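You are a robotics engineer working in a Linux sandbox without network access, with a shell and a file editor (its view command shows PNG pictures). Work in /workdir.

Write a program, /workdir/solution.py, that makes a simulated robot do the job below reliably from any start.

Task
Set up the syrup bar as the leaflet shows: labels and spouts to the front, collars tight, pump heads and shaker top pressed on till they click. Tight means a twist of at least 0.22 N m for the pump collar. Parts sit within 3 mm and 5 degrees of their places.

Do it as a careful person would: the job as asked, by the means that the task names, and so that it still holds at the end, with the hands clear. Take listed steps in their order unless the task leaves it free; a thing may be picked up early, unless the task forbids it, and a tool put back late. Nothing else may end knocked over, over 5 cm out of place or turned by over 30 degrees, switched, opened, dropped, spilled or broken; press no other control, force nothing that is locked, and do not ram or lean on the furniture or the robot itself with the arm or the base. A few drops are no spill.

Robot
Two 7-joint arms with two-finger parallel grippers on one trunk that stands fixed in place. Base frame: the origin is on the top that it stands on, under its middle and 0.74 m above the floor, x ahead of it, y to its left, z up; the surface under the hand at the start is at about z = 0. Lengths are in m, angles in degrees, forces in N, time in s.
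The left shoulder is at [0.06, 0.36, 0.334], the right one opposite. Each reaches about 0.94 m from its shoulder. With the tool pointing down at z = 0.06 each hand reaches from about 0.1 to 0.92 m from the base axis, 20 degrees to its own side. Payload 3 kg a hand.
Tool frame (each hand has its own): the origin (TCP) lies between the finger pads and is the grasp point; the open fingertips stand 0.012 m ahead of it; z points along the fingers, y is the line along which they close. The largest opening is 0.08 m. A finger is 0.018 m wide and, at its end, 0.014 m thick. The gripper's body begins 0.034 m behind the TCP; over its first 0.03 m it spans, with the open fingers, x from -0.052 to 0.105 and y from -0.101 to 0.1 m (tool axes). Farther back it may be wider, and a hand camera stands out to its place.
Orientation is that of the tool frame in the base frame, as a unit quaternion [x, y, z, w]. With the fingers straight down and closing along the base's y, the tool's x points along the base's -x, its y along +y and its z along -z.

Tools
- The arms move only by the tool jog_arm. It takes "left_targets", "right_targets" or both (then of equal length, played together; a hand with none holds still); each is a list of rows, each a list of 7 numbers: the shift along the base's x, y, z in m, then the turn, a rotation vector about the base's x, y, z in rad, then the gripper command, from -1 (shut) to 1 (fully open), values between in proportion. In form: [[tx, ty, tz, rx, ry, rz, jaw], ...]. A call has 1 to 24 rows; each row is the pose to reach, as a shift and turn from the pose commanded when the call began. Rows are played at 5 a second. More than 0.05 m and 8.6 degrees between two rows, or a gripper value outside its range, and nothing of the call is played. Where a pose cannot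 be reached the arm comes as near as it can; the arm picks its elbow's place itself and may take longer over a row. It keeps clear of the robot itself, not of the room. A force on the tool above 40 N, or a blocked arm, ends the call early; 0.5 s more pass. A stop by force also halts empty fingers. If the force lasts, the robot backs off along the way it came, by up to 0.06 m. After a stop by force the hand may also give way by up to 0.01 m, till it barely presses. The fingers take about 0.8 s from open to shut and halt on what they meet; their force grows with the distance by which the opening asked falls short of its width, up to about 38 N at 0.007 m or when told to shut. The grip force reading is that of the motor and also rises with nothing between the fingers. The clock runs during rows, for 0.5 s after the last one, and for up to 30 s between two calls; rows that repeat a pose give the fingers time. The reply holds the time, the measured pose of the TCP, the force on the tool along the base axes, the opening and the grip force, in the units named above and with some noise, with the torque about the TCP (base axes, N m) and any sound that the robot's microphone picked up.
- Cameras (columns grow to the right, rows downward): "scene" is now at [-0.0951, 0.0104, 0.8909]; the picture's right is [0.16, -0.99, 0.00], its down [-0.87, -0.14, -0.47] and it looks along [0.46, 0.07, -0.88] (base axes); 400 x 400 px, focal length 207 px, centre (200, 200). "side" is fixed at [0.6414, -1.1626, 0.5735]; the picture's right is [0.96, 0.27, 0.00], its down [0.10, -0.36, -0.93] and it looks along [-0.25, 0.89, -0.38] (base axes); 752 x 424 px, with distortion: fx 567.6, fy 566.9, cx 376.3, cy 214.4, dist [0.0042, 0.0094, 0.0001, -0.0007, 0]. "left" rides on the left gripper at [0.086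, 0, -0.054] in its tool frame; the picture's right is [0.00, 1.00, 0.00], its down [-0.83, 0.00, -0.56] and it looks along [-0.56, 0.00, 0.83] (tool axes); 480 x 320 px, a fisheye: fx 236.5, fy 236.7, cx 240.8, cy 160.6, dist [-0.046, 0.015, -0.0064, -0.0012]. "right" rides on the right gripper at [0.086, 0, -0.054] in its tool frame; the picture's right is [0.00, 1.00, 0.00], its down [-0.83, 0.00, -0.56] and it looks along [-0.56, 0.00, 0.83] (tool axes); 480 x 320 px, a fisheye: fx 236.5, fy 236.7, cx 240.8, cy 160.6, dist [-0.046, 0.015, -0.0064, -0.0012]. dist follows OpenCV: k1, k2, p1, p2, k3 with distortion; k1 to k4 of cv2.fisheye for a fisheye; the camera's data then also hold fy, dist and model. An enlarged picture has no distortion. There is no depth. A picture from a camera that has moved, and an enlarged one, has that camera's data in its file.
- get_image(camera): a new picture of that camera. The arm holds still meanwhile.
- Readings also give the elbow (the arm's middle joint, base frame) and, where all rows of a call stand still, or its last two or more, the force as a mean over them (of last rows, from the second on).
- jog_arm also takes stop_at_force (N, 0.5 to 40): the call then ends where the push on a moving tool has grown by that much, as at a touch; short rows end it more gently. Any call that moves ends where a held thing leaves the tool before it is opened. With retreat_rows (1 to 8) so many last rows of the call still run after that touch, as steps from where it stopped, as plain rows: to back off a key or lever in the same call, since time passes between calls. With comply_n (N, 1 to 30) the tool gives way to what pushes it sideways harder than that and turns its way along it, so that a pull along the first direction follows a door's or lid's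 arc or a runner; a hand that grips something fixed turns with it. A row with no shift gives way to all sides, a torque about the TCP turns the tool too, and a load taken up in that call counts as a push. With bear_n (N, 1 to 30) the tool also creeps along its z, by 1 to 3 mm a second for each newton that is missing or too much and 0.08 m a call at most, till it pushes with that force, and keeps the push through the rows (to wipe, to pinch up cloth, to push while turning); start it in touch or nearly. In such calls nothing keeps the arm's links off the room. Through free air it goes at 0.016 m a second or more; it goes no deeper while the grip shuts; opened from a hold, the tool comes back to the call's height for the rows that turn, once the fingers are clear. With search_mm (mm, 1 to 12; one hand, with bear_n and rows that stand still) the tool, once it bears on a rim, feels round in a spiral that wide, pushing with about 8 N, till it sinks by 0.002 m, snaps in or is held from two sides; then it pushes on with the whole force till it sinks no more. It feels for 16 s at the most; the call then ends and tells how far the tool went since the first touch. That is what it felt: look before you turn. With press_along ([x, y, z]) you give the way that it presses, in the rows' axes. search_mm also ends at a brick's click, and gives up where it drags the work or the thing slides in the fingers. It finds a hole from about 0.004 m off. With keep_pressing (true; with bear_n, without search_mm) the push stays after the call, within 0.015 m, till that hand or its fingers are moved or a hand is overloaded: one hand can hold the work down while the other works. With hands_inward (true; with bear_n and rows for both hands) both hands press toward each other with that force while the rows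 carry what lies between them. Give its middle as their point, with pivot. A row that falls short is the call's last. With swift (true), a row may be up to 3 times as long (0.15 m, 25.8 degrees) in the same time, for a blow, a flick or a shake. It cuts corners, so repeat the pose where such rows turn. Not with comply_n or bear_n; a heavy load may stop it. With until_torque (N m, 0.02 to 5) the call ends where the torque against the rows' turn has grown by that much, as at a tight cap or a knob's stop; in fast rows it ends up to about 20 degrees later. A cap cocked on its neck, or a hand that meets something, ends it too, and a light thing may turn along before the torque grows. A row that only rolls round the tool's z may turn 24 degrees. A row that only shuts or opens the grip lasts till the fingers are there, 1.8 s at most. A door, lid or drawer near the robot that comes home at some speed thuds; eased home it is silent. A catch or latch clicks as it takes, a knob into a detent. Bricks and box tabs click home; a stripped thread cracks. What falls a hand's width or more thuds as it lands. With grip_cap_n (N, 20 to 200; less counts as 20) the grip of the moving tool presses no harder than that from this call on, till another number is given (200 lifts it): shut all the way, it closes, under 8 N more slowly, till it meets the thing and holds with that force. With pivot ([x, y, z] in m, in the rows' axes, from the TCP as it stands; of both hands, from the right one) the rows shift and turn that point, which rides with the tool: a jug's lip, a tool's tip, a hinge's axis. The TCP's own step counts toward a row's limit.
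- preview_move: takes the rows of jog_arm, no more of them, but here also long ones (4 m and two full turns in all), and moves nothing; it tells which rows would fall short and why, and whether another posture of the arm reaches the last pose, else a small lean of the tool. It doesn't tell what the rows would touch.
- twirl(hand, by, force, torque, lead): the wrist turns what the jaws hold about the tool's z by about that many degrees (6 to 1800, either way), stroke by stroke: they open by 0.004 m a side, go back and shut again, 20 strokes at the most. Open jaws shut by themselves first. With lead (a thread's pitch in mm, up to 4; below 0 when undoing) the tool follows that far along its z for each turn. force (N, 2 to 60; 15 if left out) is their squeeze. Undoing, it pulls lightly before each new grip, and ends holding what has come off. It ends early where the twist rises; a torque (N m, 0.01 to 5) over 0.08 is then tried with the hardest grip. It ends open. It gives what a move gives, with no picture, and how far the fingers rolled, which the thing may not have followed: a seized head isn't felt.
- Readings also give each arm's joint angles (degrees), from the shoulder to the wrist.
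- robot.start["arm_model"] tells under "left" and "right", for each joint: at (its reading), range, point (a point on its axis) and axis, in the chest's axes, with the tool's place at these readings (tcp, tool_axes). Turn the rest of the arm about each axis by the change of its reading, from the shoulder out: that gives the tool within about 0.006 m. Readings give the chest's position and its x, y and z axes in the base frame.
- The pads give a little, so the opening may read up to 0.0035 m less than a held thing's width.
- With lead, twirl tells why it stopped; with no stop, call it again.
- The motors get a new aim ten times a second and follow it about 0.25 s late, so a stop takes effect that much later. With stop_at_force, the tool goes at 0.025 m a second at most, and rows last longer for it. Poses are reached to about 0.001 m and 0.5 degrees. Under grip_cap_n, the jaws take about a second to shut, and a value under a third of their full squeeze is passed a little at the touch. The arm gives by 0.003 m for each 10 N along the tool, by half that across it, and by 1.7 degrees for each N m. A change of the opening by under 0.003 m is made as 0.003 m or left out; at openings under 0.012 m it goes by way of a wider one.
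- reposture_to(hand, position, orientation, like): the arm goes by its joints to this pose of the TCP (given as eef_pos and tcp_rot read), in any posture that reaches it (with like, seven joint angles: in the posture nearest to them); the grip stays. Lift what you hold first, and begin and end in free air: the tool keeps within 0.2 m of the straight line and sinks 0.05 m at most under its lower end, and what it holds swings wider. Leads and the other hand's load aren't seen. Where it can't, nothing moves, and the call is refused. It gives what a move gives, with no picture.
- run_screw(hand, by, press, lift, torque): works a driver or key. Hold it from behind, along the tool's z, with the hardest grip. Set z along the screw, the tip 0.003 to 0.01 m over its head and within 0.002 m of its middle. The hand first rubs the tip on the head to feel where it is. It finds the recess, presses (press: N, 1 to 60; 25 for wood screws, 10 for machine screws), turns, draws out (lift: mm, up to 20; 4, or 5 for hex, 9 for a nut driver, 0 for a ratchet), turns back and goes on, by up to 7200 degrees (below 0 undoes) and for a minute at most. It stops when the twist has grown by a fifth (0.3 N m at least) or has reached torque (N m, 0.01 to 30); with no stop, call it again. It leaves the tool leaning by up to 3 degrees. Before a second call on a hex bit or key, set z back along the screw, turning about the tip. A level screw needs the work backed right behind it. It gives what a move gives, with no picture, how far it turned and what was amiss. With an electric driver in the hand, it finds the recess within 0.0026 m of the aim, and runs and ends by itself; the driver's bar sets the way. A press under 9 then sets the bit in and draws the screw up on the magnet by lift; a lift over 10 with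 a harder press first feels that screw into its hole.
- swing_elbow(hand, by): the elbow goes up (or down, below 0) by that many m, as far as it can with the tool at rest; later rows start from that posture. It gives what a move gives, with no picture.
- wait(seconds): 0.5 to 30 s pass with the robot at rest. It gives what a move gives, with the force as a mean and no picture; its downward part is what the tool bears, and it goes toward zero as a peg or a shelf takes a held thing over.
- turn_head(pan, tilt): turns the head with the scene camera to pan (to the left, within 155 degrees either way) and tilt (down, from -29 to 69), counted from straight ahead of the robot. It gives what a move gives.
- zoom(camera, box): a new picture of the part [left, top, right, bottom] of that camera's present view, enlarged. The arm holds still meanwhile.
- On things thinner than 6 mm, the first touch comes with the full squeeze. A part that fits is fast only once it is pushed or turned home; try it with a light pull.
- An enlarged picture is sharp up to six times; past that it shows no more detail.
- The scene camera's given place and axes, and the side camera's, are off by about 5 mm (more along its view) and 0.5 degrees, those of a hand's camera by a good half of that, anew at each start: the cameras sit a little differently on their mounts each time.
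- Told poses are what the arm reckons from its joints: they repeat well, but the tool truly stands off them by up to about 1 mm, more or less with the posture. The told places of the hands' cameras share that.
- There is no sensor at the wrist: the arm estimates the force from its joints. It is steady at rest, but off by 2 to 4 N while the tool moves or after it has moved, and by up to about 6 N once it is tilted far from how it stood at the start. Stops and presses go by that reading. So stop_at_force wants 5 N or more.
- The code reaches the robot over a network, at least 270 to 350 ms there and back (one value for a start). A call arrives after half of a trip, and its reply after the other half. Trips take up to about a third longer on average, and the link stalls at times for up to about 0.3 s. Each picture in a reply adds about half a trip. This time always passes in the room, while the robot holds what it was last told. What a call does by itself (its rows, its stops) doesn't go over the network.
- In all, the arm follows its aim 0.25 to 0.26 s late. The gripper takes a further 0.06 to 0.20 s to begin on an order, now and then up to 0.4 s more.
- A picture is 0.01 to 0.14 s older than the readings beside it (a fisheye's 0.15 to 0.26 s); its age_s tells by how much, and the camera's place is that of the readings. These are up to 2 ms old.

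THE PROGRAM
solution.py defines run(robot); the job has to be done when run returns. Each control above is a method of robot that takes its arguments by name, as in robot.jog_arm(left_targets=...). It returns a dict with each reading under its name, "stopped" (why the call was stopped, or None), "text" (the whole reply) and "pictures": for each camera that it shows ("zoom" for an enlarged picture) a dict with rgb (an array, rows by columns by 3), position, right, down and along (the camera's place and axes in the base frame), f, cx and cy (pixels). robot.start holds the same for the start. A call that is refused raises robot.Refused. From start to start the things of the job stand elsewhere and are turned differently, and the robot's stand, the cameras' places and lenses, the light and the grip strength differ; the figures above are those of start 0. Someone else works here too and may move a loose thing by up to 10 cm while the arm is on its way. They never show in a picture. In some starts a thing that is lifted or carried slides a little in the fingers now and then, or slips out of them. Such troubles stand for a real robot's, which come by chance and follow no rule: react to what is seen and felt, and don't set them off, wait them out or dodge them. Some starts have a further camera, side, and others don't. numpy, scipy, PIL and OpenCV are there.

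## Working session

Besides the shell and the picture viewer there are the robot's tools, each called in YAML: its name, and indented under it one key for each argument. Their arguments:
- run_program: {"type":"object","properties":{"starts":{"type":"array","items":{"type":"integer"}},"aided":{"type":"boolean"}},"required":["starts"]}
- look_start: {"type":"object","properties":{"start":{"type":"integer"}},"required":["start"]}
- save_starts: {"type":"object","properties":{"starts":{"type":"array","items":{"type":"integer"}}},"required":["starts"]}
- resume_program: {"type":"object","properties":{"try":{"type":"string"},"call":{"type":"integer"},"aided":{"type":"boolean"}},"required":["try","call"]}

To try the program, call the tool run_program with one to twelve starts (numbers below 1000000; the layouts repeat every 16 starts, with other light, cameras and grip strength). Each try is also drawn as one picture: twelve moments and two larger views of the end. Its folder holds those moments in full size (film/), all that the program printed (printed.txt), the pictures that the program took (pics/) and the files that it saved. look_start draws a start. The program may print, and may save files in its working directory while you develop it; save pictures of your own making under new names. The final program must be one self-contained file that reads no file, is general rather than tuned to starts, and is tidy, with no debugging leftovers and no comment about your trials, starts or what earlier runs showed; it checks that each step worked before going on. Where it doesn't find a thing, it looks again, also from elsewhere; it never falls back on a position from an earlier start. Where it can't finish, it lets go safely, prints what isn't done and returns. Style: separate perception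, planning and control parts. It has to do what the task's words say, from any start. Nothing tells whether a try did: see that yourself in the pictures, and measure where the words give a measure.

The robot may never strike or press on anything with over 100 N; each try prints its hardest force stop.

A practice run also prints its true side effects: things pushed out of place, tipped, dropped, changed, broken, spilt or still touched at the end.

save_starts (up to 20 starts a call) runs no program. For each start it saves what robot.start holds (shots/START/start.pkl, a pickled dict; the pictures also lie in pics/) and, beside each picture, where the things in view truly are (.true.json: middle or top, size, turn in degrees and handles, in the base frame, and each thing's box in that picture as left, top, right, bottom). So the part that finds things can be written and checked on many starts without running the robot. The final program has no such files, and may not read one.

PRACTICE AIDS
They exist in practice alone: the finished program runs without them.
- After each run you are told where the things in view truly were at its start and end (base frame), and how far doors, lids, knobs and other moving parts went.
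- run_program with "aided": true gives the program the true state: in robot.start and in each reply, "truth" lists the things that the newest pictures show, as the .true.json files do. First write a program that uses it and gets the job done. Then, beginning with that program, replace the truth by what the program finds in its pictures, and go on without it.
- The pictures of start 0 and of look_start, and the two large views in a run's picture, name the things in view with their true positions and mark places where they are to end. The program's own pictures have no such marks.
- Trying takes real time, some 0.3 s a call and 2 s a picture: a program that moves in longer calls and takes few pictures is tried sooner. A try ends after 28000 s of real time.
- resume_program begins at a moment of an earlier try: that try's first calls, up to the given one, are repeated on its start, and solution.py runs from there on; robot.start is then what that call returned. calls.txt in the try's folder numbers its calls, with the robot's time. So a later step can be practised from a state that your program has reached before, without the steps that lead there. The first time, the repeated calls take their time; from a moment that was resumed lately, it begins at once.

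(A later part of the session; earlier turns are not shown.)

```bash
cd /workdir; python3 dev/show.py 036_start149 46 49 58 61; cat dev/show.py; cat dev/p2a_fit.py
```

```text
import sys; sys.path.insert(0,'/workdir/dev')
from lib import *
# show.py RUN n n n ... : pictures taken at these call numbers
P={p['n']:p for p in run_pics(sys.argv[1])}
save('a.png',grid([label(bright(P[int(n)]['rgb']),n) for n in sys.argv[2:]],3 if len(sys.argv)!=6 else 2))


# ======================================================================================================
# Perception, part 1: pictures, and poses measured from the edges in them
# ======================================================================================================

CAMERA_ON_TOOL = pose((0.086, 0, -0.054), np.array([[0, -0.8272, -0.5619], [1, 0, 0], [0, -0.5619, 0.8272]]))
RESTING = np.array([0.02, 0.02, 0.0002, 0.001, 0.001, 0.5])
UNCALIBRATED = np.array([0.02, 0.02, 0.004, 0.005, 0.005, 0.5])
HELD_FIRM = np.array([0.001, 0.001, 0.0004, 0.005, 0.002, 0.03])
SLID = np.array([0.002, 0.001, 0.003, 0.005, 0.003, 0.05])
SWUNG = np.array([0.002, 0.001, 0.003, 0.01, 0.06, 0.1])


def twist(values):
    return pose(values[:3], Rotation.from_rotvec(values[3:]).as_matrix())


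def sample(image, uv):
    flat = np.asarray(uv, np.float32).reshape(-1, 2)
    padded = np.resize(flat, (max(1, -(-len(flat) // 1024)), 1024, 2))
    values = cv2.remap(image, padded, None, cv2.INTER_LINEAR, borderMode=cv2.BORDER_REPLICATE)
    return values.reshape((-1,) + image.shape[2:])[:len(flat)].reshape(np.shape(uv)[:-1] + image.shape[2:])


def hidden(points, eye, solids, slack=0.0003):
    """Which points have one of the solids between them and the eye."""
    result = np.zeros(len(points), bool)
    if not len(solids):
        return result
    centres = np.array([solid.frame[:3, 3] for solid in solids]) - eye
    sizes = np.linalg.norm([np.add(solid.half, (solid.radius, 0, 0)) for solid in solids], axis=1)
    grazed = (centres ** 2).sum(1)[:, None] - (centres @ unit(points - eye).T) ** 2 < sizes[:, None] ** 2
    for k in np.flatnonzero(grazed.any(1)):
        solid, back, chosen = solids[k], inverse(solids[k].frame), grazed[k] & ~result
        start = apply(back, points[chosen])
        ray = apply(back, eye) - start + 1e-9
        half = np.array(solid.half) + [solid.radius, solid.radius, 0] - slack
        a, b = (-half - start) / ray, (half - start) / ray
        enter, leave = np.minimum(a, b).max(1), np.maximum(a, b).min(1)
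        if solid.radius:
            square = (ray[:, :2] ** 2).sum(1)
            middle = -(start[:, :2] * ray[:, :2]).sum(1) / square
            reach = middle ** 2 - ((start[:, :2] ** 2).sum(1) - half[0] ** 2) / square
            enter = np.maximum(enter, middle - np.sqrt(np.maximum(reach, 0)))
            leave = np.minimum(leave, middle + np.sqrt(np.maximum(reach, 0)))
        result[chosen] = np.maximum(enter, 0) < np.minimum(leave, 1)
    return result


@dataclass
class Tones:
    """The smoothed logarithm of a picture's colours, with the size of its slope's noise."""
    image: np.ndarray
    noise: float
    blur: float

    @cached_property
    def edges(self):
        """For each pixel, twice the direction across an edge, as a vector that is as long as the edge is clear."""
        gx, gy = (cv2.Sobel(self.image, cv2.CV_32F, *order, scale=1 / 8) for order in ((1, 0), (0, 1)))
        xx, yy, xy = (np.einsum("ijk,ijk->ij", a, b) for a, b in ((gx, gx), (gy, gy), (gx, gy)))
        window = 2 * int(self.blur + 0.5) + 1
        scale = cv2.dilate(xx + yy, np.ones((window, window))) + (2.5 * self.noise) ** 2
        return np.dstack([(xx - yy) / scale, 2 * xy / scale]).astype(np.float32)


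class Picture:
    """A picture with its camera. `mount` corrects the told pose; `blockers` are solids that may hide things."""

    def __init__(self, data, camera, mount=np.eye(4), blockers=()):
        self.rgb, self.camera, self.blockers = data["rgb"], camera, list(blockers)
        axes = Rotation.from_matrix(np.column_stack([data["right"], data["down"], data["along"]])).as_matrix()
        self.told = pose(data["position"], axes)
        self.pose = self.told @ mount
        self.focal = np.array([data["f"], data.get("fy", data["f"])])
        self.centre = np.array([data["cx"], data["cy"]]) - (0.5 if camera == "scene" else 0.0)
        self.fisheye = data["dist"] if data.get("model") == "fisheye" else None
        self.size = np.array(self.rgb.shape[1::-1])
        self.logarithm = np.log(self.rgb + np.float32(0.15 * np.percentile(self.rgb[::4, ::4], 75) + 2))
        self._tones = {}

    @property
    def eye(self):
        return self.pose[:3, 3]

    def project(self, points):
        local = (points - self.eye) @ self.pose[:3, :3]
        if self.fisheye is None:
            return local[..., :2] / np.maximum(local[..., 2:], 1e-4) * self.focal + self.centre
        radius = np.linalg.norm(local[..., :2], axis=-1, keepdims=True) + 1e-12
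        angle = np.minimum(np.arctan2(radius, local[..., 2:]), 1.4)
        bent = angle * np.polyval(np.r_[self.fisheye[::-1], 1], angle ** 2)
        return local[..., :2] / radius * bent * self.focal + self.centre

    def shows(self, uv, border=3):
        u, v = np.moveaxis(uv, -1, 0)
        inside = (u > border) & (v > border) & (u < self.size[0] - 1 - border) & (v < self.size[1] - 1 - border)
        return inside if self.fisheye is None else inside & (np.linalg.norm(uv - self.centre, axis=-1) < 0.48 * self.size[0])

    def grain(self, point):
        """The size of a pixel at this point."""
        return np.linalg.norm(point - self.eye) / self.focal[0]

    def tones(self, blur):
        blur = 2 ** (round(2 * np.log2(max(blur, 0.7))) / 2)
        if blur not in self._tones:
            image = cv2.GaussianBlur(self.logarithm, (0, 0), blur)
            noise = np.median(np.linalg.norm(np.diff(image[::5], axis=1), axis=-1)) + 0.004 / blur
            self._tones[blur] = Tones(image, noise, blur)
        return self._tones[blur]


class Outline:
    """The edge points of a shape at pose T that a picture shows, or with `whole` all that face its camera."""

    def __init__(self, shape, T, picture, whole=False):
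        eye = apply(inverse(T), picture.eye)
        rows = np.vstack(shape.edges(eye))
        keep = ~hidden(rows[:, :3], eye, shape.opaque) & (np.abs((unit(rows[:, :3] - eye) * rows[:, 3:]).sum(1)) < 0.96)
        if not whole:
            points = apply(T, rows[keep, :3])
            keep[keep] = picture.shows(picture.project(points)) & ~hidden(points, picture.eye, picture.blockers)
        self.picture, self.index, self.local = picture, np.flatnonzero(keep), rows[keep]
        self.place(T)

    def place(self, T):
        self.points = apply(T, self.local[:, :3])
        self.uv = self.picture.project(self.points)
        self.along = unit(self.picture.project(self.points + 1e-5 * self.local[:, 3:] @ T[:3, :3].T) - self.uv)
        self.across = self.along[:, ::-1] * [1, -1]

    def match(self, reach):
        """For each point: how far off the likeliest edge within `reach` lies, how sure that is, and
        the direction in space in which that distance is counted."""
        picture = self.picture
        slopes = np.stack([((picture.project(self.points + 1e-5 * axis) - self.uv) * self.across).sum(1) / 1e-5
                           for axis in np.eye(3)], 1)
        scale = np.linalg.norm(slopes, axis=1)
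        pixels = max(reach * np.median(scale), 1.3)
        blur = max(pixels / 5, 0.8)
        tones = picture.tones(blur)
        steps = np.arange(-pixels - 1.5 * blur, pixels + 1.6 * blur, blur / 2)
        steps -= steps.mean()
        strip = (self.uv[:, None, None] + steps[:, None, None] * self.across[:, None, None]
                 + blur * np.array([-3, -1, 1, 3])[:, None] * self.along[:, None, None])
        slope = np.gradient(sample(tones.image, strip), blur / 2, axis=1)
        strength = np.linalg.norm(slope.mean(2), axis=-1)
        ragged = slope.var(2).sum(-1)[:, 1:-1]
        before, here, after = strength[:, :-2], strength[:, 1:-1], strength[:, 2:]
        offsets = steps[1:-1] + blur / 4 * np.clip((after - before) / np.maximum(2 * here - before - after, 1e-9), -1, 1)
        clear = np.where((here > before) & (here >= after), here ** 2 / (here ** 2 + (1.5 * tones.noise) ** 2 + 2 * ragged), 0)
        merit = clear * (here / strength.max(1, keepdims=True).clip(1e-9)) ** 0.7 * np.exp(-(offsets / pixels) ** 2)
        best = (np.arange(len(merit)), merit.argmax(1))
        sure = clear[best] * np.clip(1 - (offsets[best] / pixels) ** 2, 0, 1) ** 2
        return offsets[best] / scale, sure, slopes / scale[:, None]


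@dataclass
class Fit:
    """A pose with its evidence: the shape's edge points that are in view, the directions across which they were
    looked for in the picture, and how surely each was found there."""
    pose: np.ndarray
    local: np.ndarray = field(default_factory=lambda: np.zeros((0, 3)))
    across: np.ndarray = field(default_factory=lambda: np.zeros((0, 3)))
    sure: np.ndarray = field(default_factory=lambda: np.zeros(0))

    @property
    def support(self):
        return self.sure.sum() / (len(self.sure) + 4)

    def support_against(self, rival):
        """The support from those edges alone that the rival has elsewhere."""
        gaps = ((apply(rival.pose, self.local) - apply(self.pose, self.local)) * self.across).sum(1)
        weights = np.clip(np.abs(gaps) / 0.001 - 0.3, 0, 1)
        return weights @ self.sure / (weights.sum() + 10)

    def lead_over(self, rival):
        return self.support_against(rival) - rival.support_against(self)


def levers(points, directions, frame):
    """How a distance along each direction grows with a twist of the points in `frame`."""
    return np.hstack([directions @ frame[:3, :3], np.cross(points - frame[:3, 3], directions) @ frame[:3, :3]])


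def refine(shape, T, picture, freedom=RESTING, reach=0.002, axes=None):
    """Draws the shape's edges onto those in the picture. `freedom` is how far the pose is likely to be
    from T, as shifts and turns in the frame `axes`."""
    axes = T if axes is None else axes
    fit, state = Fit(T), np.zeros(6)
    finest = max(0.0004, 1.3 * picture.grain(T[:3, 3]))
    for window in np.r_[np.geomspace(max(reach, finest), finest, 6), finest, finest]:
        outline = Outline(shape, fit.pose, picture)
        if len(outline.points) < 6:
            break
        offsets, sure, directions = outline.match(window)
        J = levers(outline.points, directions, shifted(axes, axes[:3, :3] @ state[:3]))
        weight = sure * min(1, 100 / len(sure)) / (0.6 * window) ** 2
        state = state + np.linalg.solve(np.diag(freedom ** -2.0) + J.T @ (J * weight[:, None]), J.T @ (weight * offsets) - state / freedom ** 2)
        fit = Fit(axes @ twist(state) @ inverse(axes) @ T, outline.local[:, :3], directions, sure)
    return fit


def search(shape, guesses, shifts, picture, step, keep=3):
    """The poses among all guesses, each moved by all shifts, whose edges lie best on the picture's."""
    edges = picture.tones(0.7 * step / picture.grain(guesses[0][:3, 3])).edges
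    scores = np.zeros((len(guesses), len(shifts)))
    for k, T in enumerate(guesses):
        outline = Outline(shape, T, picture)
        every = len(outline.points) // 120 + 1
        points, (nx, ny) = outline.points[::every], outline.across[::every].T
        uv = picture.project(points + shifts[:, None])
        seen = picture.shows(uv)
        agreement = np.einsum("spk,kp->sp", sample(edges, uv), [nx * nx - ny * ny, 2 * nx * ny])
        scores[k] = (agreement * seen).sum(1) / (seen.sum(1) + 10)
    found = []
    for _ in range(keep):
        k, i = np.unravel_index(scores.argmax(), scores.shape)
        found.append(shifted(guesses[k], shifts[i]))
        near = [j for j, T in enumerate(guesses) if np.linalg.norm(rotation_between(T, guesses[k])) < 15 * DEG]
        scores[np.ix_(near, np.linalg.norm(shifts - shifts[i], axis=1) < 2.5 * step)] = -1
    return found


def grid_of(step, *spans):
    """Shifts within an ellipse whose half axes are the given vectors."""
    counts = [max(1, int(round(np.linalg.norm(v) / step))) for v in spans]
    t = np.stack(np.meshgrid(*[np.linspace(-1, 1, 2 * n + 1) for n in counts]), -1).reshape(-1, len(spans))
    return t[np.linalg.norm(t, axis=1) < 1.1] @ np.array(spans)


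def locate(shape, T, picture, radius, swing=0.0, freedom=RESTING):
    """The best fit of an upright shape within `radius` of T (one number, or one each along its x and y), and turned
    by up to `swing` from it."""
    radii = np.broadcast_to(radius, 2)
    step = max(radii.min() / 14, 0.0007, 0.8 * picture.grain(T[:3, 3]))
    swing = min(swing, shape.symmetry / 2)
    count = int(np.ceil(swing * shape.radius / (2 * step)))
    guesses = [T @ upright(0, 0, 0, yaw) for yaw in np.linspace(-swing, swing, 2 * count + 1) * (count > 0)]
    if freedom[2] > 0.002:
        guesses = [shifted(G, depth * picture.pose[:3, 2]) for G in guesses for depth in freedom[2] * np.linspace(-2, 2, 7)]
    starts = search(shape, guesses, grid_of(step, *(T[:3, :2] * radii).T), picture, step)
    return max((refine(shape, start, picture, freedom, 2 * step) for start in starts), key=lambda fit: fit.support)


def in_line_with(T, before):
    """The pose T, shifted along its x to where it was before. A view along the trough does not tell that shift well."""
    return T @ pose(((inverse(T) @ before)[0, 3], 0, 0))


def locate_trough(T, picture, radius, swing):
    """The long edges outweigh the ends, so these get a search of their own where the view is from the side."""
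    fit = locate(TROUGH, T, picture, radius, swing)
    if abs(picture.pose[:3, 0] @ T[:3, 0]) > 0.7:
        return locate(TROUGH, fit.pose, picture, (1.5 * radius, 0.003))
    return replace(fit, pose=in_line_with(fit.pose, T))


def locate_head(T, picture, radius, swing):
    """The round body outweighs the spout, so that gets a search of its own all round."""
    fit = locate(HEAD, T, picture, radius, swing)
    turned = locate(HEAD, fit.pose, picture, 0.0007, np.pi)
    return turned if turned.lead_over(fit) > 0.2 else fit


def relocate(shape, T, picture, radius, swing):
    """The fit of a thing that was last seen at T. A pose known to a few millimetres gives way only to a clearly better one."""
    if shape in (TROUGH, HEAD):
        return (locate_trough if shape is TROUGH else locate_head)(T, picture, radius, swing)
    fit, kept = locate(shape, T, picture, radius, swing), refine(shape, T, picture)
    return fit if radius > 0.005 or max(fit.lead_over(kept), fit.support - kept.support) > 0.16 else kept


def locate_in_hand(shape, T, tool, picture, jolted):
    """The fit of a shape that was held at T. Where that fits clearly better, it is taken to have slid down between
    the pads and rolled there or, if it was `jolted`, to have swung. A head rolls easily in any case."""
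    rolls = {HEAD: 18, **{flask: 9 for flask in FLASKS}}.get(shape, 0)
    rolled = [T @ upright(0, 0, 0, yaw * DEG) for yaw in range(-rolls, rolls + 1, 2)]
    nudges = grid_of(0.0007, 0.0014 * tool[:3, 0], 0.0014 * tool[:3, 1])
    starts = [T] + search(shape, rolled if jolted or shape is HEAD else [T], nudges, picture, 0.0007, 1)
    firm = max((refine(shape, start, picture, HELD_FIRM, 0.0012, tool) for start in starts), key=lambda fit: fit.support)
    count = int(np.linalg.norm(T[:3, 3] - tool[:3, 3]) / 0.015 + shape.radius / 0.02) + 1
    pitches = np.linspace(-9, 9, 2 * count + 1) * DEG if jolted else [0.0]
    guesses = [tool @ pose(rotation=turn("y", pitch)) @ inverse(tool) @ G for pitch in pitches for G in [firm.pose] + rolled[::2] * (rolls > 0)]
    down = unit(np.cross(np.cross(UP, tool[:3, 1]), tool[:3, 1]))
    shifts = grid_of(0.0008, 0.003 * np.cross(down, tool[:3, 1]), 0.013 * down) + 0.007 * down
    starts = [firm.pose] + search(shape, guesses, shifts, picture, 0.0008, 5)
    fits = [refine(shape, start, picture, SWUNG if jolted else SLID, 0.0015, tool) for start in starts]
    slid = max(fits, key=lambda fit: fit.support)
    fit = slid if slid.lead_over(firm) > 0.2 and slid.support > firm.support + 0.04 else firm
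    return replace(fit, pose=in_line_with(fit.pose, T)) if shape is TROUGH else fit


def calibrate(shape, pictures, seen_at, known=None):
    """Fits a resting shape's pose, unless it is `known`, together with the error of the camera's mount, starting
    from where each picture by itself shows it. Returns the pose and the mount."""
    spread = np.r_[RESTING if known is None else [0.0003] * 6, [0.003] * 3, [0.006] * 3]
    state = np.zeros(12)
    T = upright(*seen_at[0][:2, 3], 0, yaw_of(seen_at[0])) if known is None else known
    in_camera = [inverse(picture.pose) @ seen for picture, seen in zip(pictures, seen_at)]
    for round_, window in enumerate((0.001, 0.001, 0.001, 0.001, 0.001, 0.0008, 0.0008)):
        normal, pull = np.diag(spread ** -2.0), -state / spread ** 2
        for picture, seen in zip(pictures, in_camera):
            picture.pose = picture.told @ twist(state[6:])
            joint = T @ twist(state[:6])
            outline = Outline(shape, picture.pose @ seen if round_ < 4 else joint, picture)
            offsets, sure, directions = outline.match(window)
            offsets = offsets + ((outline.points - apply(joint, outline.local[:, :3])) * directions).sum(1)
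            J = np.hstack([levers(outline.points, directions, joint), -levers(outline.points, directions, picture.pose)])
            weight = sure * min(1, 30 / len(sure)) / 0.0007 ** 2 / (1 + (round_ > 1) * (offsets / 0.001) ** 2)
            normal, pull = normal + J.T @ (J * weight[:, None]), pull + J.T @ (weight * offsets)
        state = state + np.linalg.solve(normal, pull)
    return T @ twist(state[:6]), twist(state[6:])
```

View /workdir/v/a.png

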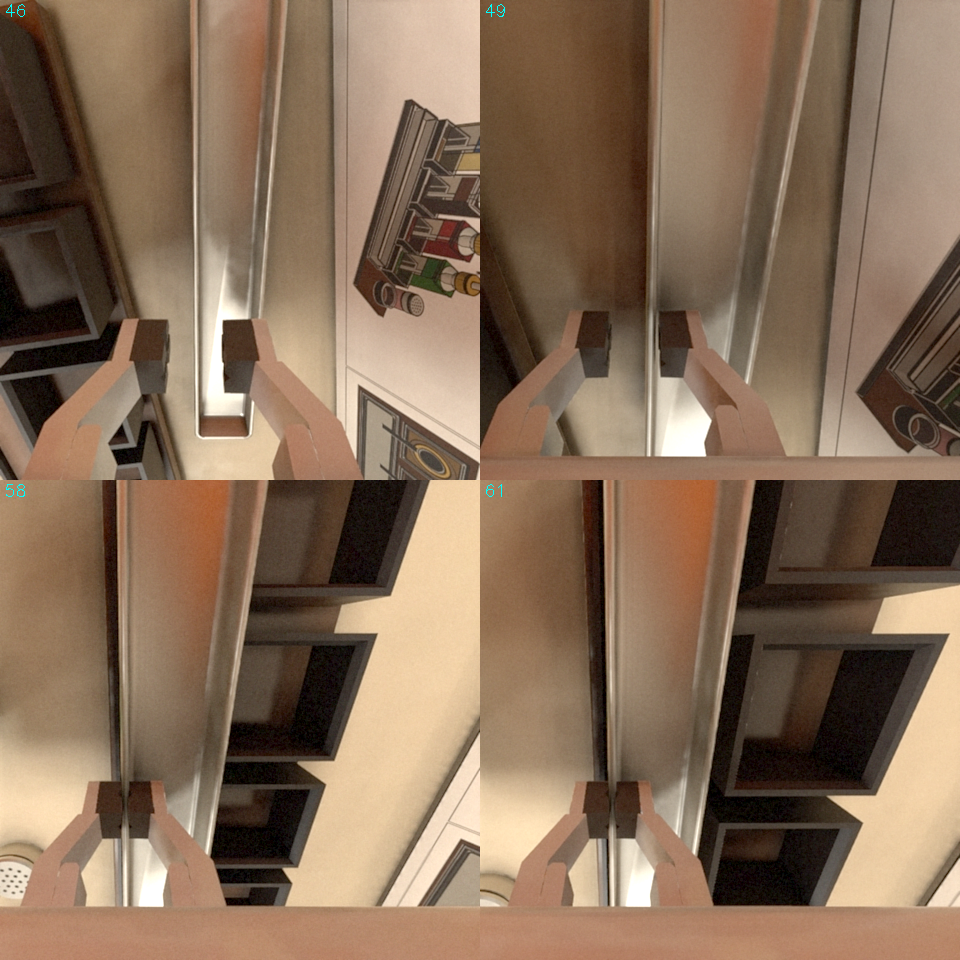

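```bash
cd /workdir; wc -l dev/p*.py; cat dev/p6_job.py
```

```text
   129 dev/p0_head.py
   226 dev/p1_shapes.py
   314 dev/p2a_fit.py
   168 dev/p2b_find.py
   310 dev/p3_plan.py
   379 dev/p3b_grasp.py
   156 dev/p4_move.py
   329 dev/p5_scout.py
   430 dev/p6_job.py
  2441 total


# ======================================================================================================
# Control, part 3: handling the parts
# ======================================================================================================

THREAD_TRAVEL, THREAD_DEGREES, COLLAR_TORQUE = 0.0065, 730, 0.4
PRESSES = (22, 33)


class Hands:
    """The skills. `retreats` holds for each hand the pose in free air that it goes back to when a step fails."""

    def __init__(self, body, room, planner, mover, scout):
        self.body, self.room, self.planner, self.mover, self.scout = body, room, planner, mover, scout
        self.loads, self.retreats = mover.loads, {}

    def straddle(self, load, picks):
        """Brings the open jaws round the thing. Returns the hand. The reach counts as failed till a grasp follows."""
        body, thing, hand, planned = self.body, load.thing, picks[0].hand, load.thing.pose
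        if thing.shape is TROUGH:
            self.scout.look_at(thing, [hand])
        reach = self.mover.go(picks)
        body.grip(hand, load.hold.opening)

        def grasp():
            if load.hold.round:
                return shifted(reach.path[1], thing.pose[:3, 3] - planned[:3, 3])
            return thing.pose @ inverse(planned) @ reach.path[1]

        self.scout.inspect(hand, thing)
        if np.linalg.norm(rotation_between(grasp(), reach.path[1])) > 25 * DEG:
            raise Trouble(f"the {thing.shape.name} is turned another way")
        self.retreats[hand] = backed(grasp(), STANDOFF)
        self.planner.failed.append(reach)
        body.glide(hand, backed(grasp(), STANDOFF - 0.02))
        body.glide(hand, grasp(), stop_at_force=10)
        self.scout.inspect(hand, thing, 0.003, 2 * DEG)
        body.settle(hand, grasp(), 0.0006)
        if np.linalg.norm(body.tool(hand)[:3, 3] - grasp()[:3, 3]) > 0.003:
            raise Trouble(f"the hand does not get near enough to the {thing.shape.name}")
        return hand

    def grasp(self, hand, load):
        thing = load.thing
        held = load.held if any(load.hold.skews) else inverse(self.body.tool(hand)) @ thing.pose
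        spin = yaw_of(inverse(held) @ load.held)
        held = held @ upright(0, 0, 0, spin - wrap(spin, thing.shape.symmetry or 1e-6))
        self.body.grip(hand, 0.0)
        if not load.hold.fits(self.body.width(hand)):
            self.body.grip(hand, load.hold.opening)
            raise self.scout.missing(thing) if thing.fell else Trouble(f"the jaws did not close on the {thing.shape.name}")
        jolted = thing.shape is TROUGH or load.hold is not HOLDS[thing.shape.kind]
        self.loads[hand] = replace(load, held=held, source=thing.pose, jolted=jolted)
        thing.carrier, thing.fell = None, isinstance(thing.shape, Fallen)

    def pick(self, load, picks):
        """Takes the thing and lifts it. Returns the hand."""
        hand = self.straddle(load, picks)
        self.grasp(hand, load)
        self.planner.failed.pop()
        self.retreats[hand] = raised(self.body.aims[hand], load.hold.lift)
        self.body.glide(hand, self.retreats[hand], 0.015)
        del self.retreats[hand]
        self.check_hold(hand)
        return hand

    def holds(self, hand):
        return self.loads[hand].hold.fits(self.body.width(hand))

    def check_hold(self, hand):
        if not self.holds(hand):
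            raise Trouble(f"the {self.loads[hand].thing.shape.name} slipped in the fingers")

    def seating(self, hand, target):
        """The tool pose that puts the held part at the target; a round one may keep its turn."""
        load = self.loads[hand]
        if load.hold.round:
            target = pose(target[:3, 3], turn("z", yaw_of(self.body.tool(hand) @ load.held @ inverse(target))) @ target[:3, :3])
        return target @ load.grip

    def carry(self, hand, targets, height):
        """Takes the held part to this height above one of the targets, and returns that one."""
        reach = self.mover.go(self.planner.placings(hand, self.loads[hand], targets, height))
        self.retreats[hand] = reach.path[0]
        self.check_hold(hand)
        return reach.path[1] @ self.loads[hand].held

    def bring(self, hand, site):
        """Brings the held part to just above its site. Returns the tool pose that seats it."""
        self.carry(hand, site.targets, site.looks[0])
        if site.base.shape is not STAND:
            self.scout.look_past_load(hand, site.base.thing)
        for height, lower in zip(site.looks, site.looks[1:] + (site.entry + 0.003,)):
            self.scout.inspect_load(hand, site)
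            seated = self.seating(hand, site.pose)
            self.body.glide(hand, raised(seated, height))
            self.retreats[hand] = raised(seated, site.looks[0])
            self.body.glide(hand, raised(seated, lower), stop_at_force=8)
        self.body.settle(hand, raised(seated, lower), 0.0004, 0.2 * DEG if site.shape is TROUGH else 0.6 * DEG)
        return seated

    def above(self, hand, T):
        return self.body.tool(hand)[2, 3] - T[2, 3]

    def push(self, hand, seated, force):
        self.body.push_down(hand, self.above(hand, seated), force)
        self.check_hold(hand)

    def clicked(self):
        return self.body.heard("snap", "click")

    def lower(self, hand, seated, rest, caught):
        """Lowers the held part into a hole or onto a pin as far as a light push takes it."""
        self.body.sounds.clear()
        self.push(hand, seated, 7)
        if self.above(hand, seated) > rest + 0.0015:
            self.push(hand, seated, 11)
        if self.above(hand, seated) > caught and not self.clicked():
            self.body.feel_for_hole(hand)
        if self.above(hand, seated) > caught and not self.clicked():
            raise Trouble(f"the {self.loads[hand].thing.shape.name} does not go in")

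    def press(self, hand, site, seated):
        """Presses the held part down on its site. Returns whether it clicked."""
        for force in PRESSES:
            if not self.clicked():
                self.push(hand, seated, force)
        if not self.clicked() and self.above(hand, seated) > site.rest / 2:
            raise Trouble(f"the {site.shape.name} does not go home")
        return self.clicked()

    def press_by_fingertips(self, site):
        """Presses once more on the part that sits at the site. Returns whether it clicked."""
        body, lid = self.body, site.pose[:3, 3] + (site.shape.points[:, 2].max() + 0.012) * UP
        paths = [[tool_pose(lid + height * UP, heading) for height in (STANDOFF, 0.0)] for heading in SPINS]
        reach = self.mover.go(cheapest_first(reach for hand in HANDS for reach in self.planner.reaches(hand, paths, 0.0, self.room.pile(site.base.thing))))
        hand, self.retreats[reach.hand] = reach.hand, reach.path[0]
        body.grip(hand, 0.002)
        body.move(hand, raised(reach.path[1], site.entry + 0.003), stop_at_force=8)
        body.sounds.clear()
        for force in PRESSES:
            if not self.clicked():
                body.push_down(hand, self.above(hand, reach.path[1]), force)
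        self.withdraw(hand)
        body.grip(hand, 0.06)
        return self.clicked()

    def screw(self, hand, site):
        """Turns the collar between the open jaws down its thread. Returns whether it became tight. One that jams long
        before the thread's end is turned back and started anew."""
        body, lowest, turned = self.body, site.pose[2, 3] + 0.0205, 0
        for _ in range(5):
            to_go = THREAD_TRAVEL * np.clip(1 - turned / THREAD_DEGREES, 0, 1)
            body.move(hand, raised(body.aims[hand], lowest + to_go + 0.0015 - body.tool(hand)[2, 3]), stop_at_force=8)
            reply = body.twirl(hand, by=900, force=22, torque=COLLAR_TORQUE, lead=float(max(0.2, 400 * (to_go + 0.0015))))
            turned += abs(reply["fingers rolled"])
            if "torque asked for" in (reply["stopped"] or ""):
                if turned > 0.7 * THREAD_DEGREES:
                    return True
                body.twirl(hand, by=-float(turned + 90), force=30, torque=2 * COLLAR_TORQUE, lead=-1000 * THREAD_TRAVEL * 360 / THREAD_DEGREES)
                turned = 0
        return False

    def straighten(self, hand, site):
        """Turns the head between the open jaws on its pump till its spout points to the front."""
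        head = site.thing
        for _ in range(3):
            self.scout.inspect(hand, head, 0.003, 15 * DEG)
            if abs(site.twist(head)) < 2.5 * DEG:
                return
            turned = head.pose @ upright(0, 0, 0, site.twist(head))
            self.body.grip(hand, 0.0)
            self.body.move(hand, turned @ inverse(head.pose) @ self.body.aims[hand])
            self.body.grip(hand, HOLDS[HEAD].opening)
            head.pose = turned

    def let_go(self, hand):
        load = self.loads[hand]
        thing, T = load.thing, self.body.tool(hand) @ load.held
        self.body.grip(hand, load.hold.opening)
        self.loads[hand], self.retreats[hand] = None, backed(self.body.tool(hand), STANDOFF)
        if thing.fell and lean_of(T) > 45 * DEG:
            thing.shape, T = thing.shape.righted, T @ thing.shape.rest
        thing.pose = upright(*T[:3, 3], yaw_of(T))

    def withdraw(self, hand):
        self.body.glide(hand, backed(self.body.aims[hand], STANDOFF))
        del self.retreats[hand]

    def put_by(self, hand, targets=()):
        """Sets the held part down at one of these poses, or else at any free spot or where it came from."""
        load = self.loads[hand]
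        thing, height = load.thing, load.hold.lift
        target = self.carry(hand, targets or sum(self.planner.rests(thing), []) + [load.source], height)
        with suppress(Trouble):
            self.scout.inspect_load(hand)
        seated = self.seating(hand, target)
        self.body.glide(hand, raised(seated, height))
        self.body.move(hand, raised(seated, 0.03 if thing.shape.kind is PUMP else 0.012), stop_at_force=8)
        if thing.fell and thing.shape.kind is not PUMP:
            self.body.move(hand, seated, 0.002, stop_at_force=7)
        else:
            self.lower(hand, seated, 0.02, 0.02)
        self.let_go(hand)
        thing.put_by, thing.carrier = True, self.room.all(RACK)[0] if thing.shape is PUMP else None
        thing.pose[2, 3] = RACKED_Z if thing.carrier else 0.0 if thing.fell else target[2, 3]
        self.withdraw(hand)

    def note_fall(self, hand):
        """Takes the hand's part for lost, somewhere below the hand. A pump that falls over its hole drops back into it."""
        load, self.loads[hand] = self.loads[hand], None
        thing = load.thing
        thing.pose, thing.fell = upright(*self.body.tool(hand)[:2, 3]), True
        if thing.shape is PUMP and apart(thing.pose, load.source) < 0.01:
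            thing.pose, thing.carrier = load.source, self.room.all(RACK)[0]
        else:
            self.room.lose(thing)

    def recover(self):
        """After a failed step: notes what has fallen, and brings the hands back into free air. A part that has slid so far
        that the jaws hold it at another width is to be put by."""
        for hand, load in self.loads.items():
            if load and self.body.width(hand) < load.hold.width / 2:
                self.note_fall(hand)
            elif load:
                load.jolted = True
                if not self.holds(hand):
                    load.hold, load.tries, load.thing.fell = replace(load.hold, width=self.body.width(hand)), 0, True
            if hand in self.retreats:
                self.body.move(hand, self.retreats.pop(hand))

    def give_up(self):
        """Sets down what is still held, on a free spot or else on what lies below, and parks the arms."""
        with suppress(Trouble):
            self.recover()
        for hand in filter(self.loads.get, HANDS):
            with suppress(Trouble):
                self.put_by(hand)
            with suppress(Trouble):
                if self.loads[hand]:
                    self.body.move(hand, raised(self.body.aims[hand], -self.body.tool(hand)[2, 3]), stop_at_force=7)
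                    self.let_go(hand)
                    self.withdraw(hand)
        with suppress(Trouble):
            self.mover.park_both()


# ======================================================================================================
# Control, part 4: the job
# ======================================================================================================

ATTEMPTS, EASY = 10, 8.5


class Job:
    def __init__(self, robot):
        self.body, self.room = Body(robot), Room()
        self.planner = Planner(self.body, self.room)
        self.mover = Mover(self.body, self.planner)
        self.scout = Scout(self.body, self.room, self.planner, self.mover)
        self.hands = Hands(self.body, self.room, self.planner, self.mover, self.scout)
        self.sites = []

    def tidy(self, site):
        """Finds what is lost, and stands up what has fallen over."""
        for kind in [thing.shape.kind for thing in self.room.lost if not thing.carrier]:
            self.scout.find(kind)
        for thing in [thing for thing in self.room.things if thing.shape.kind in FALLEN]:
            for turns in range(6):
                if thing.fell and not thing.carrier:
                    self.scout.identify(thing)
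                if isinstance(thing.shape, Fallen) and not (turns < 5 and (self.relay(thing, np.inf) or self.make_way(thing, site))):
                    raise Trouble(f"the {thing.shape.name} has fallen and can't be stood up")

    def loose(self, site):
        """The parts that could go to the site, the nearest first."""
        self.tidy(site)
        if all(thing.placed for thing in self.room.all(site.shape)):
            self.scout.find(RACK if site.shape is PUMP else site.shape)
        return sorted((thing for thing in self.room.all(site.shape) if not thing.placed), key=lambda thing: apart(thing.pose, site.pose))

    def fetch(self, site):
        """Picks up a part for the site, by way of a free spot where no one grip serves well. Returns the hand."""
        holds = [HOLDS[site.shape]] + (MAKESHIFTS[TROUGH] if site.shape is TROUGH else [])
        for limit in (EASY, 1.5 * EASY, np.inf, np.inf):
            things = self.loose(site)
            if site.shape in FLASKS:
                self.scout.read_label(things[0])
            for thing in things:
                plan = self.planner.transfer(thing, holds, site.targets, site.looks[0], limit)
                if plan:
                    return self.hands.pick(*plan)
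            fresh = [thing for thing in things if not thing.put_by and thing.shape is not PUMP]
            if not any(self.relay(thing, limit) for thing in fresh) and limit == np.inf and not self.make_way(things[0], site):
                self.relay(things[0], limit)
        raise Trouble(f"the {site.shape.name} is out of reach")

    def relay(self, thing, limit, shunned=()):
        """Takes the thing to a free spot, well away from the solids `shunned`. Returns whether there is a way to do so that
        costs less than `limit`."""
        holds = [HOLDS[thing.shape]] + MAKESHIFTS.get(thing.shape, [])
        for targets in self.planner.rests(thing, shunned) if self.planner.within_reach(thing, holds) else ():
            plan = self.planner.transfer(thing, holds, targets, holds[0].lift, limit + 1)
            if plan:
                self.hands.put_by(self.hands.pick(replace(plan[0], tries=0), plan[1]), targets)
                return True
        return False

    def make_way(self, part, site):
        """Puts by the loose thing that is most in the way of taking the part to its site. Returns whether there was one."""
        wanted = moved(part.shape.bulk, part.pose) + moved(part.shape.bulk, site.pose)
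        gaps = {thing: distances(wanted, thing.pose[:3, 3]).min() for thing in self.room.things
                if thing.shape in HOLDS and not thing.carrier and thing is not part}
        near = sorted((thing for thing in gaps if gaps[thing] < ELBOW_ROOM), key=lambda thing: gaps[thing] - thing.shape.points[:, 2].max())
        return any(self.relay(thing, np.inf, wanted) for thing in near)

    def take(self, site):
        """Returns a hand that holds a part for the site."""
        for hand, load in self.hands.loads.items():
            if load and load.tries:
                return hand
            if load:
                self.hands.put_by(hand)
        return self.fetch(site)

    def mount(self, site):
        """Puts a part into the site and makes it fast."""
        hands, hand = self.hands, self.take(site)
        thing = hands.loads[hand].thing
        hands.loads[hand].tries -= 1
        seated = hands.bring(hand, site)
        hands.lower(hand, seated, site.rest, site.caught)
        site.fast = site.shape in (HEAD, TOP) and hands.press(hand, site, seated)
        hands.let_go(hand)
        thing.pose = upright(*site.pose[:3, 3], yaw_of(thing.pose))
        if site.shape not in (COLLAR, HEAD, TOP):
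            hands.withdraw(hand)
            self.check(hand, site, thing)
            site.take(thing)
            site.done = True
            return
        site.take(thing)
        if site.shape is COLLAR:
            site.done = hands.screw(hand, site)
        elif site.shape is HEAD:
            hands.straighten(hand, site)
        hands.withdraw(hand)

    def review(self, site):
        """Looks at a head or a top from above. Presses it again if it has not clicked, and turns a head right."""
        thing, site.done = site.thing, False
        site.fast = site.fast or self.hands.press_by_fingertips(site)
        for _ in range(3):
            self.scout.look_at(thing)
            site.done = site.fast and (site.shape is TOP or abs(site.twist(thing)) < 3.5 * DEG)
            if site.done or not site.fast:
                return
            plan = self.planner.transfer(thing, [HOLDS[HEAD]], site.targets, site.looks[0])
            if not plan:
                raise Trouble("the pump head is out of reach")
            hand = self.hands.straddle(*plan)
            self.hands.straighten(hand, site)
            self.hands.withdraw(hand)

    def check(self, hand, site, thing):
        """Looks whether a part that has been set in stands right; if not, it stays a loose part."""
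        try:
            self.scout.inspect(hand, thing, 0.008)
        except Missing:
            self.scout.look_at(thing)
        if thing.shape in FLASKS:
            self.scout.read_label(thing, by_sight=True)
        turned = thing.shape in FLASKS and abs(site.twist(thing)) > 4.5 * DEG
        if turned or apart(thing.pose, site.pose) > 0.004:
            raise Trouble(f"the {thing.shape.name} does not stand right")

    def miss(self, thing, site):
        """Takes a thing that was not seen for moved, along with its pile. What is on the stand gets a second look
        first, and then a part just set on is taken to have fallen off."""
        if thing.bottom.shape is STAND and self.scout.misses(thing.shape, thing.pose) < 2:
            return
        if thing is site.thing and not site.fast:
            site.vacate()
        if thing.fell:
            thing.carrier = None
        for hand in filter(self.hands.loads.get, HANDS):
            self.hands.put_by(hand)
        self.room.lose(thing.bottom)

    def fill(self, site):
        """Tries till the site has its part, getting over what goes wrong on the way."""
        last = None
        for _ in range(ATTEMPTS):
            try:
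                self.hands.recover()
                if isinstance(last, Missing):
                    self.miss(last.thing, site)
                if not site.thing:
                    self.mount(site)
                if site.shape in (HEAD, TOP):
                    self.review(site)
                return
            except Trouble as trouble:
                print(f"{site.name}: {trouble}")
                last = trouble
        raise Trouble(f"the {site.name} could not be fitted")

    def explore(self):
        for _ in range(3):
            try:
                self.sites = leaflet_steps(self.scout.explore())
                return
            except Trouble as trouble:
                print(f"looking round: {trouble}")
        raise Trouble("the table could not be surveyed")


def run(robot):
    job = Job(robot)
    try:
        job.explore()
        for site in job.sites + [site for site in job.sites if site.shape is HEAD]:
            job.fill(site)
        job.mover.park_both()
    except Trouble as trouble:
        print(f"Stopped: {trouble}.")
        job.hands.give_up()
    undone = [site.name for site in job.sites or leaflet_steps(None) if not site.done]
    print(f"Not done, or not confirmed: {', '.join(undone)}." if undone else "The syrup bar is set up.")
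```

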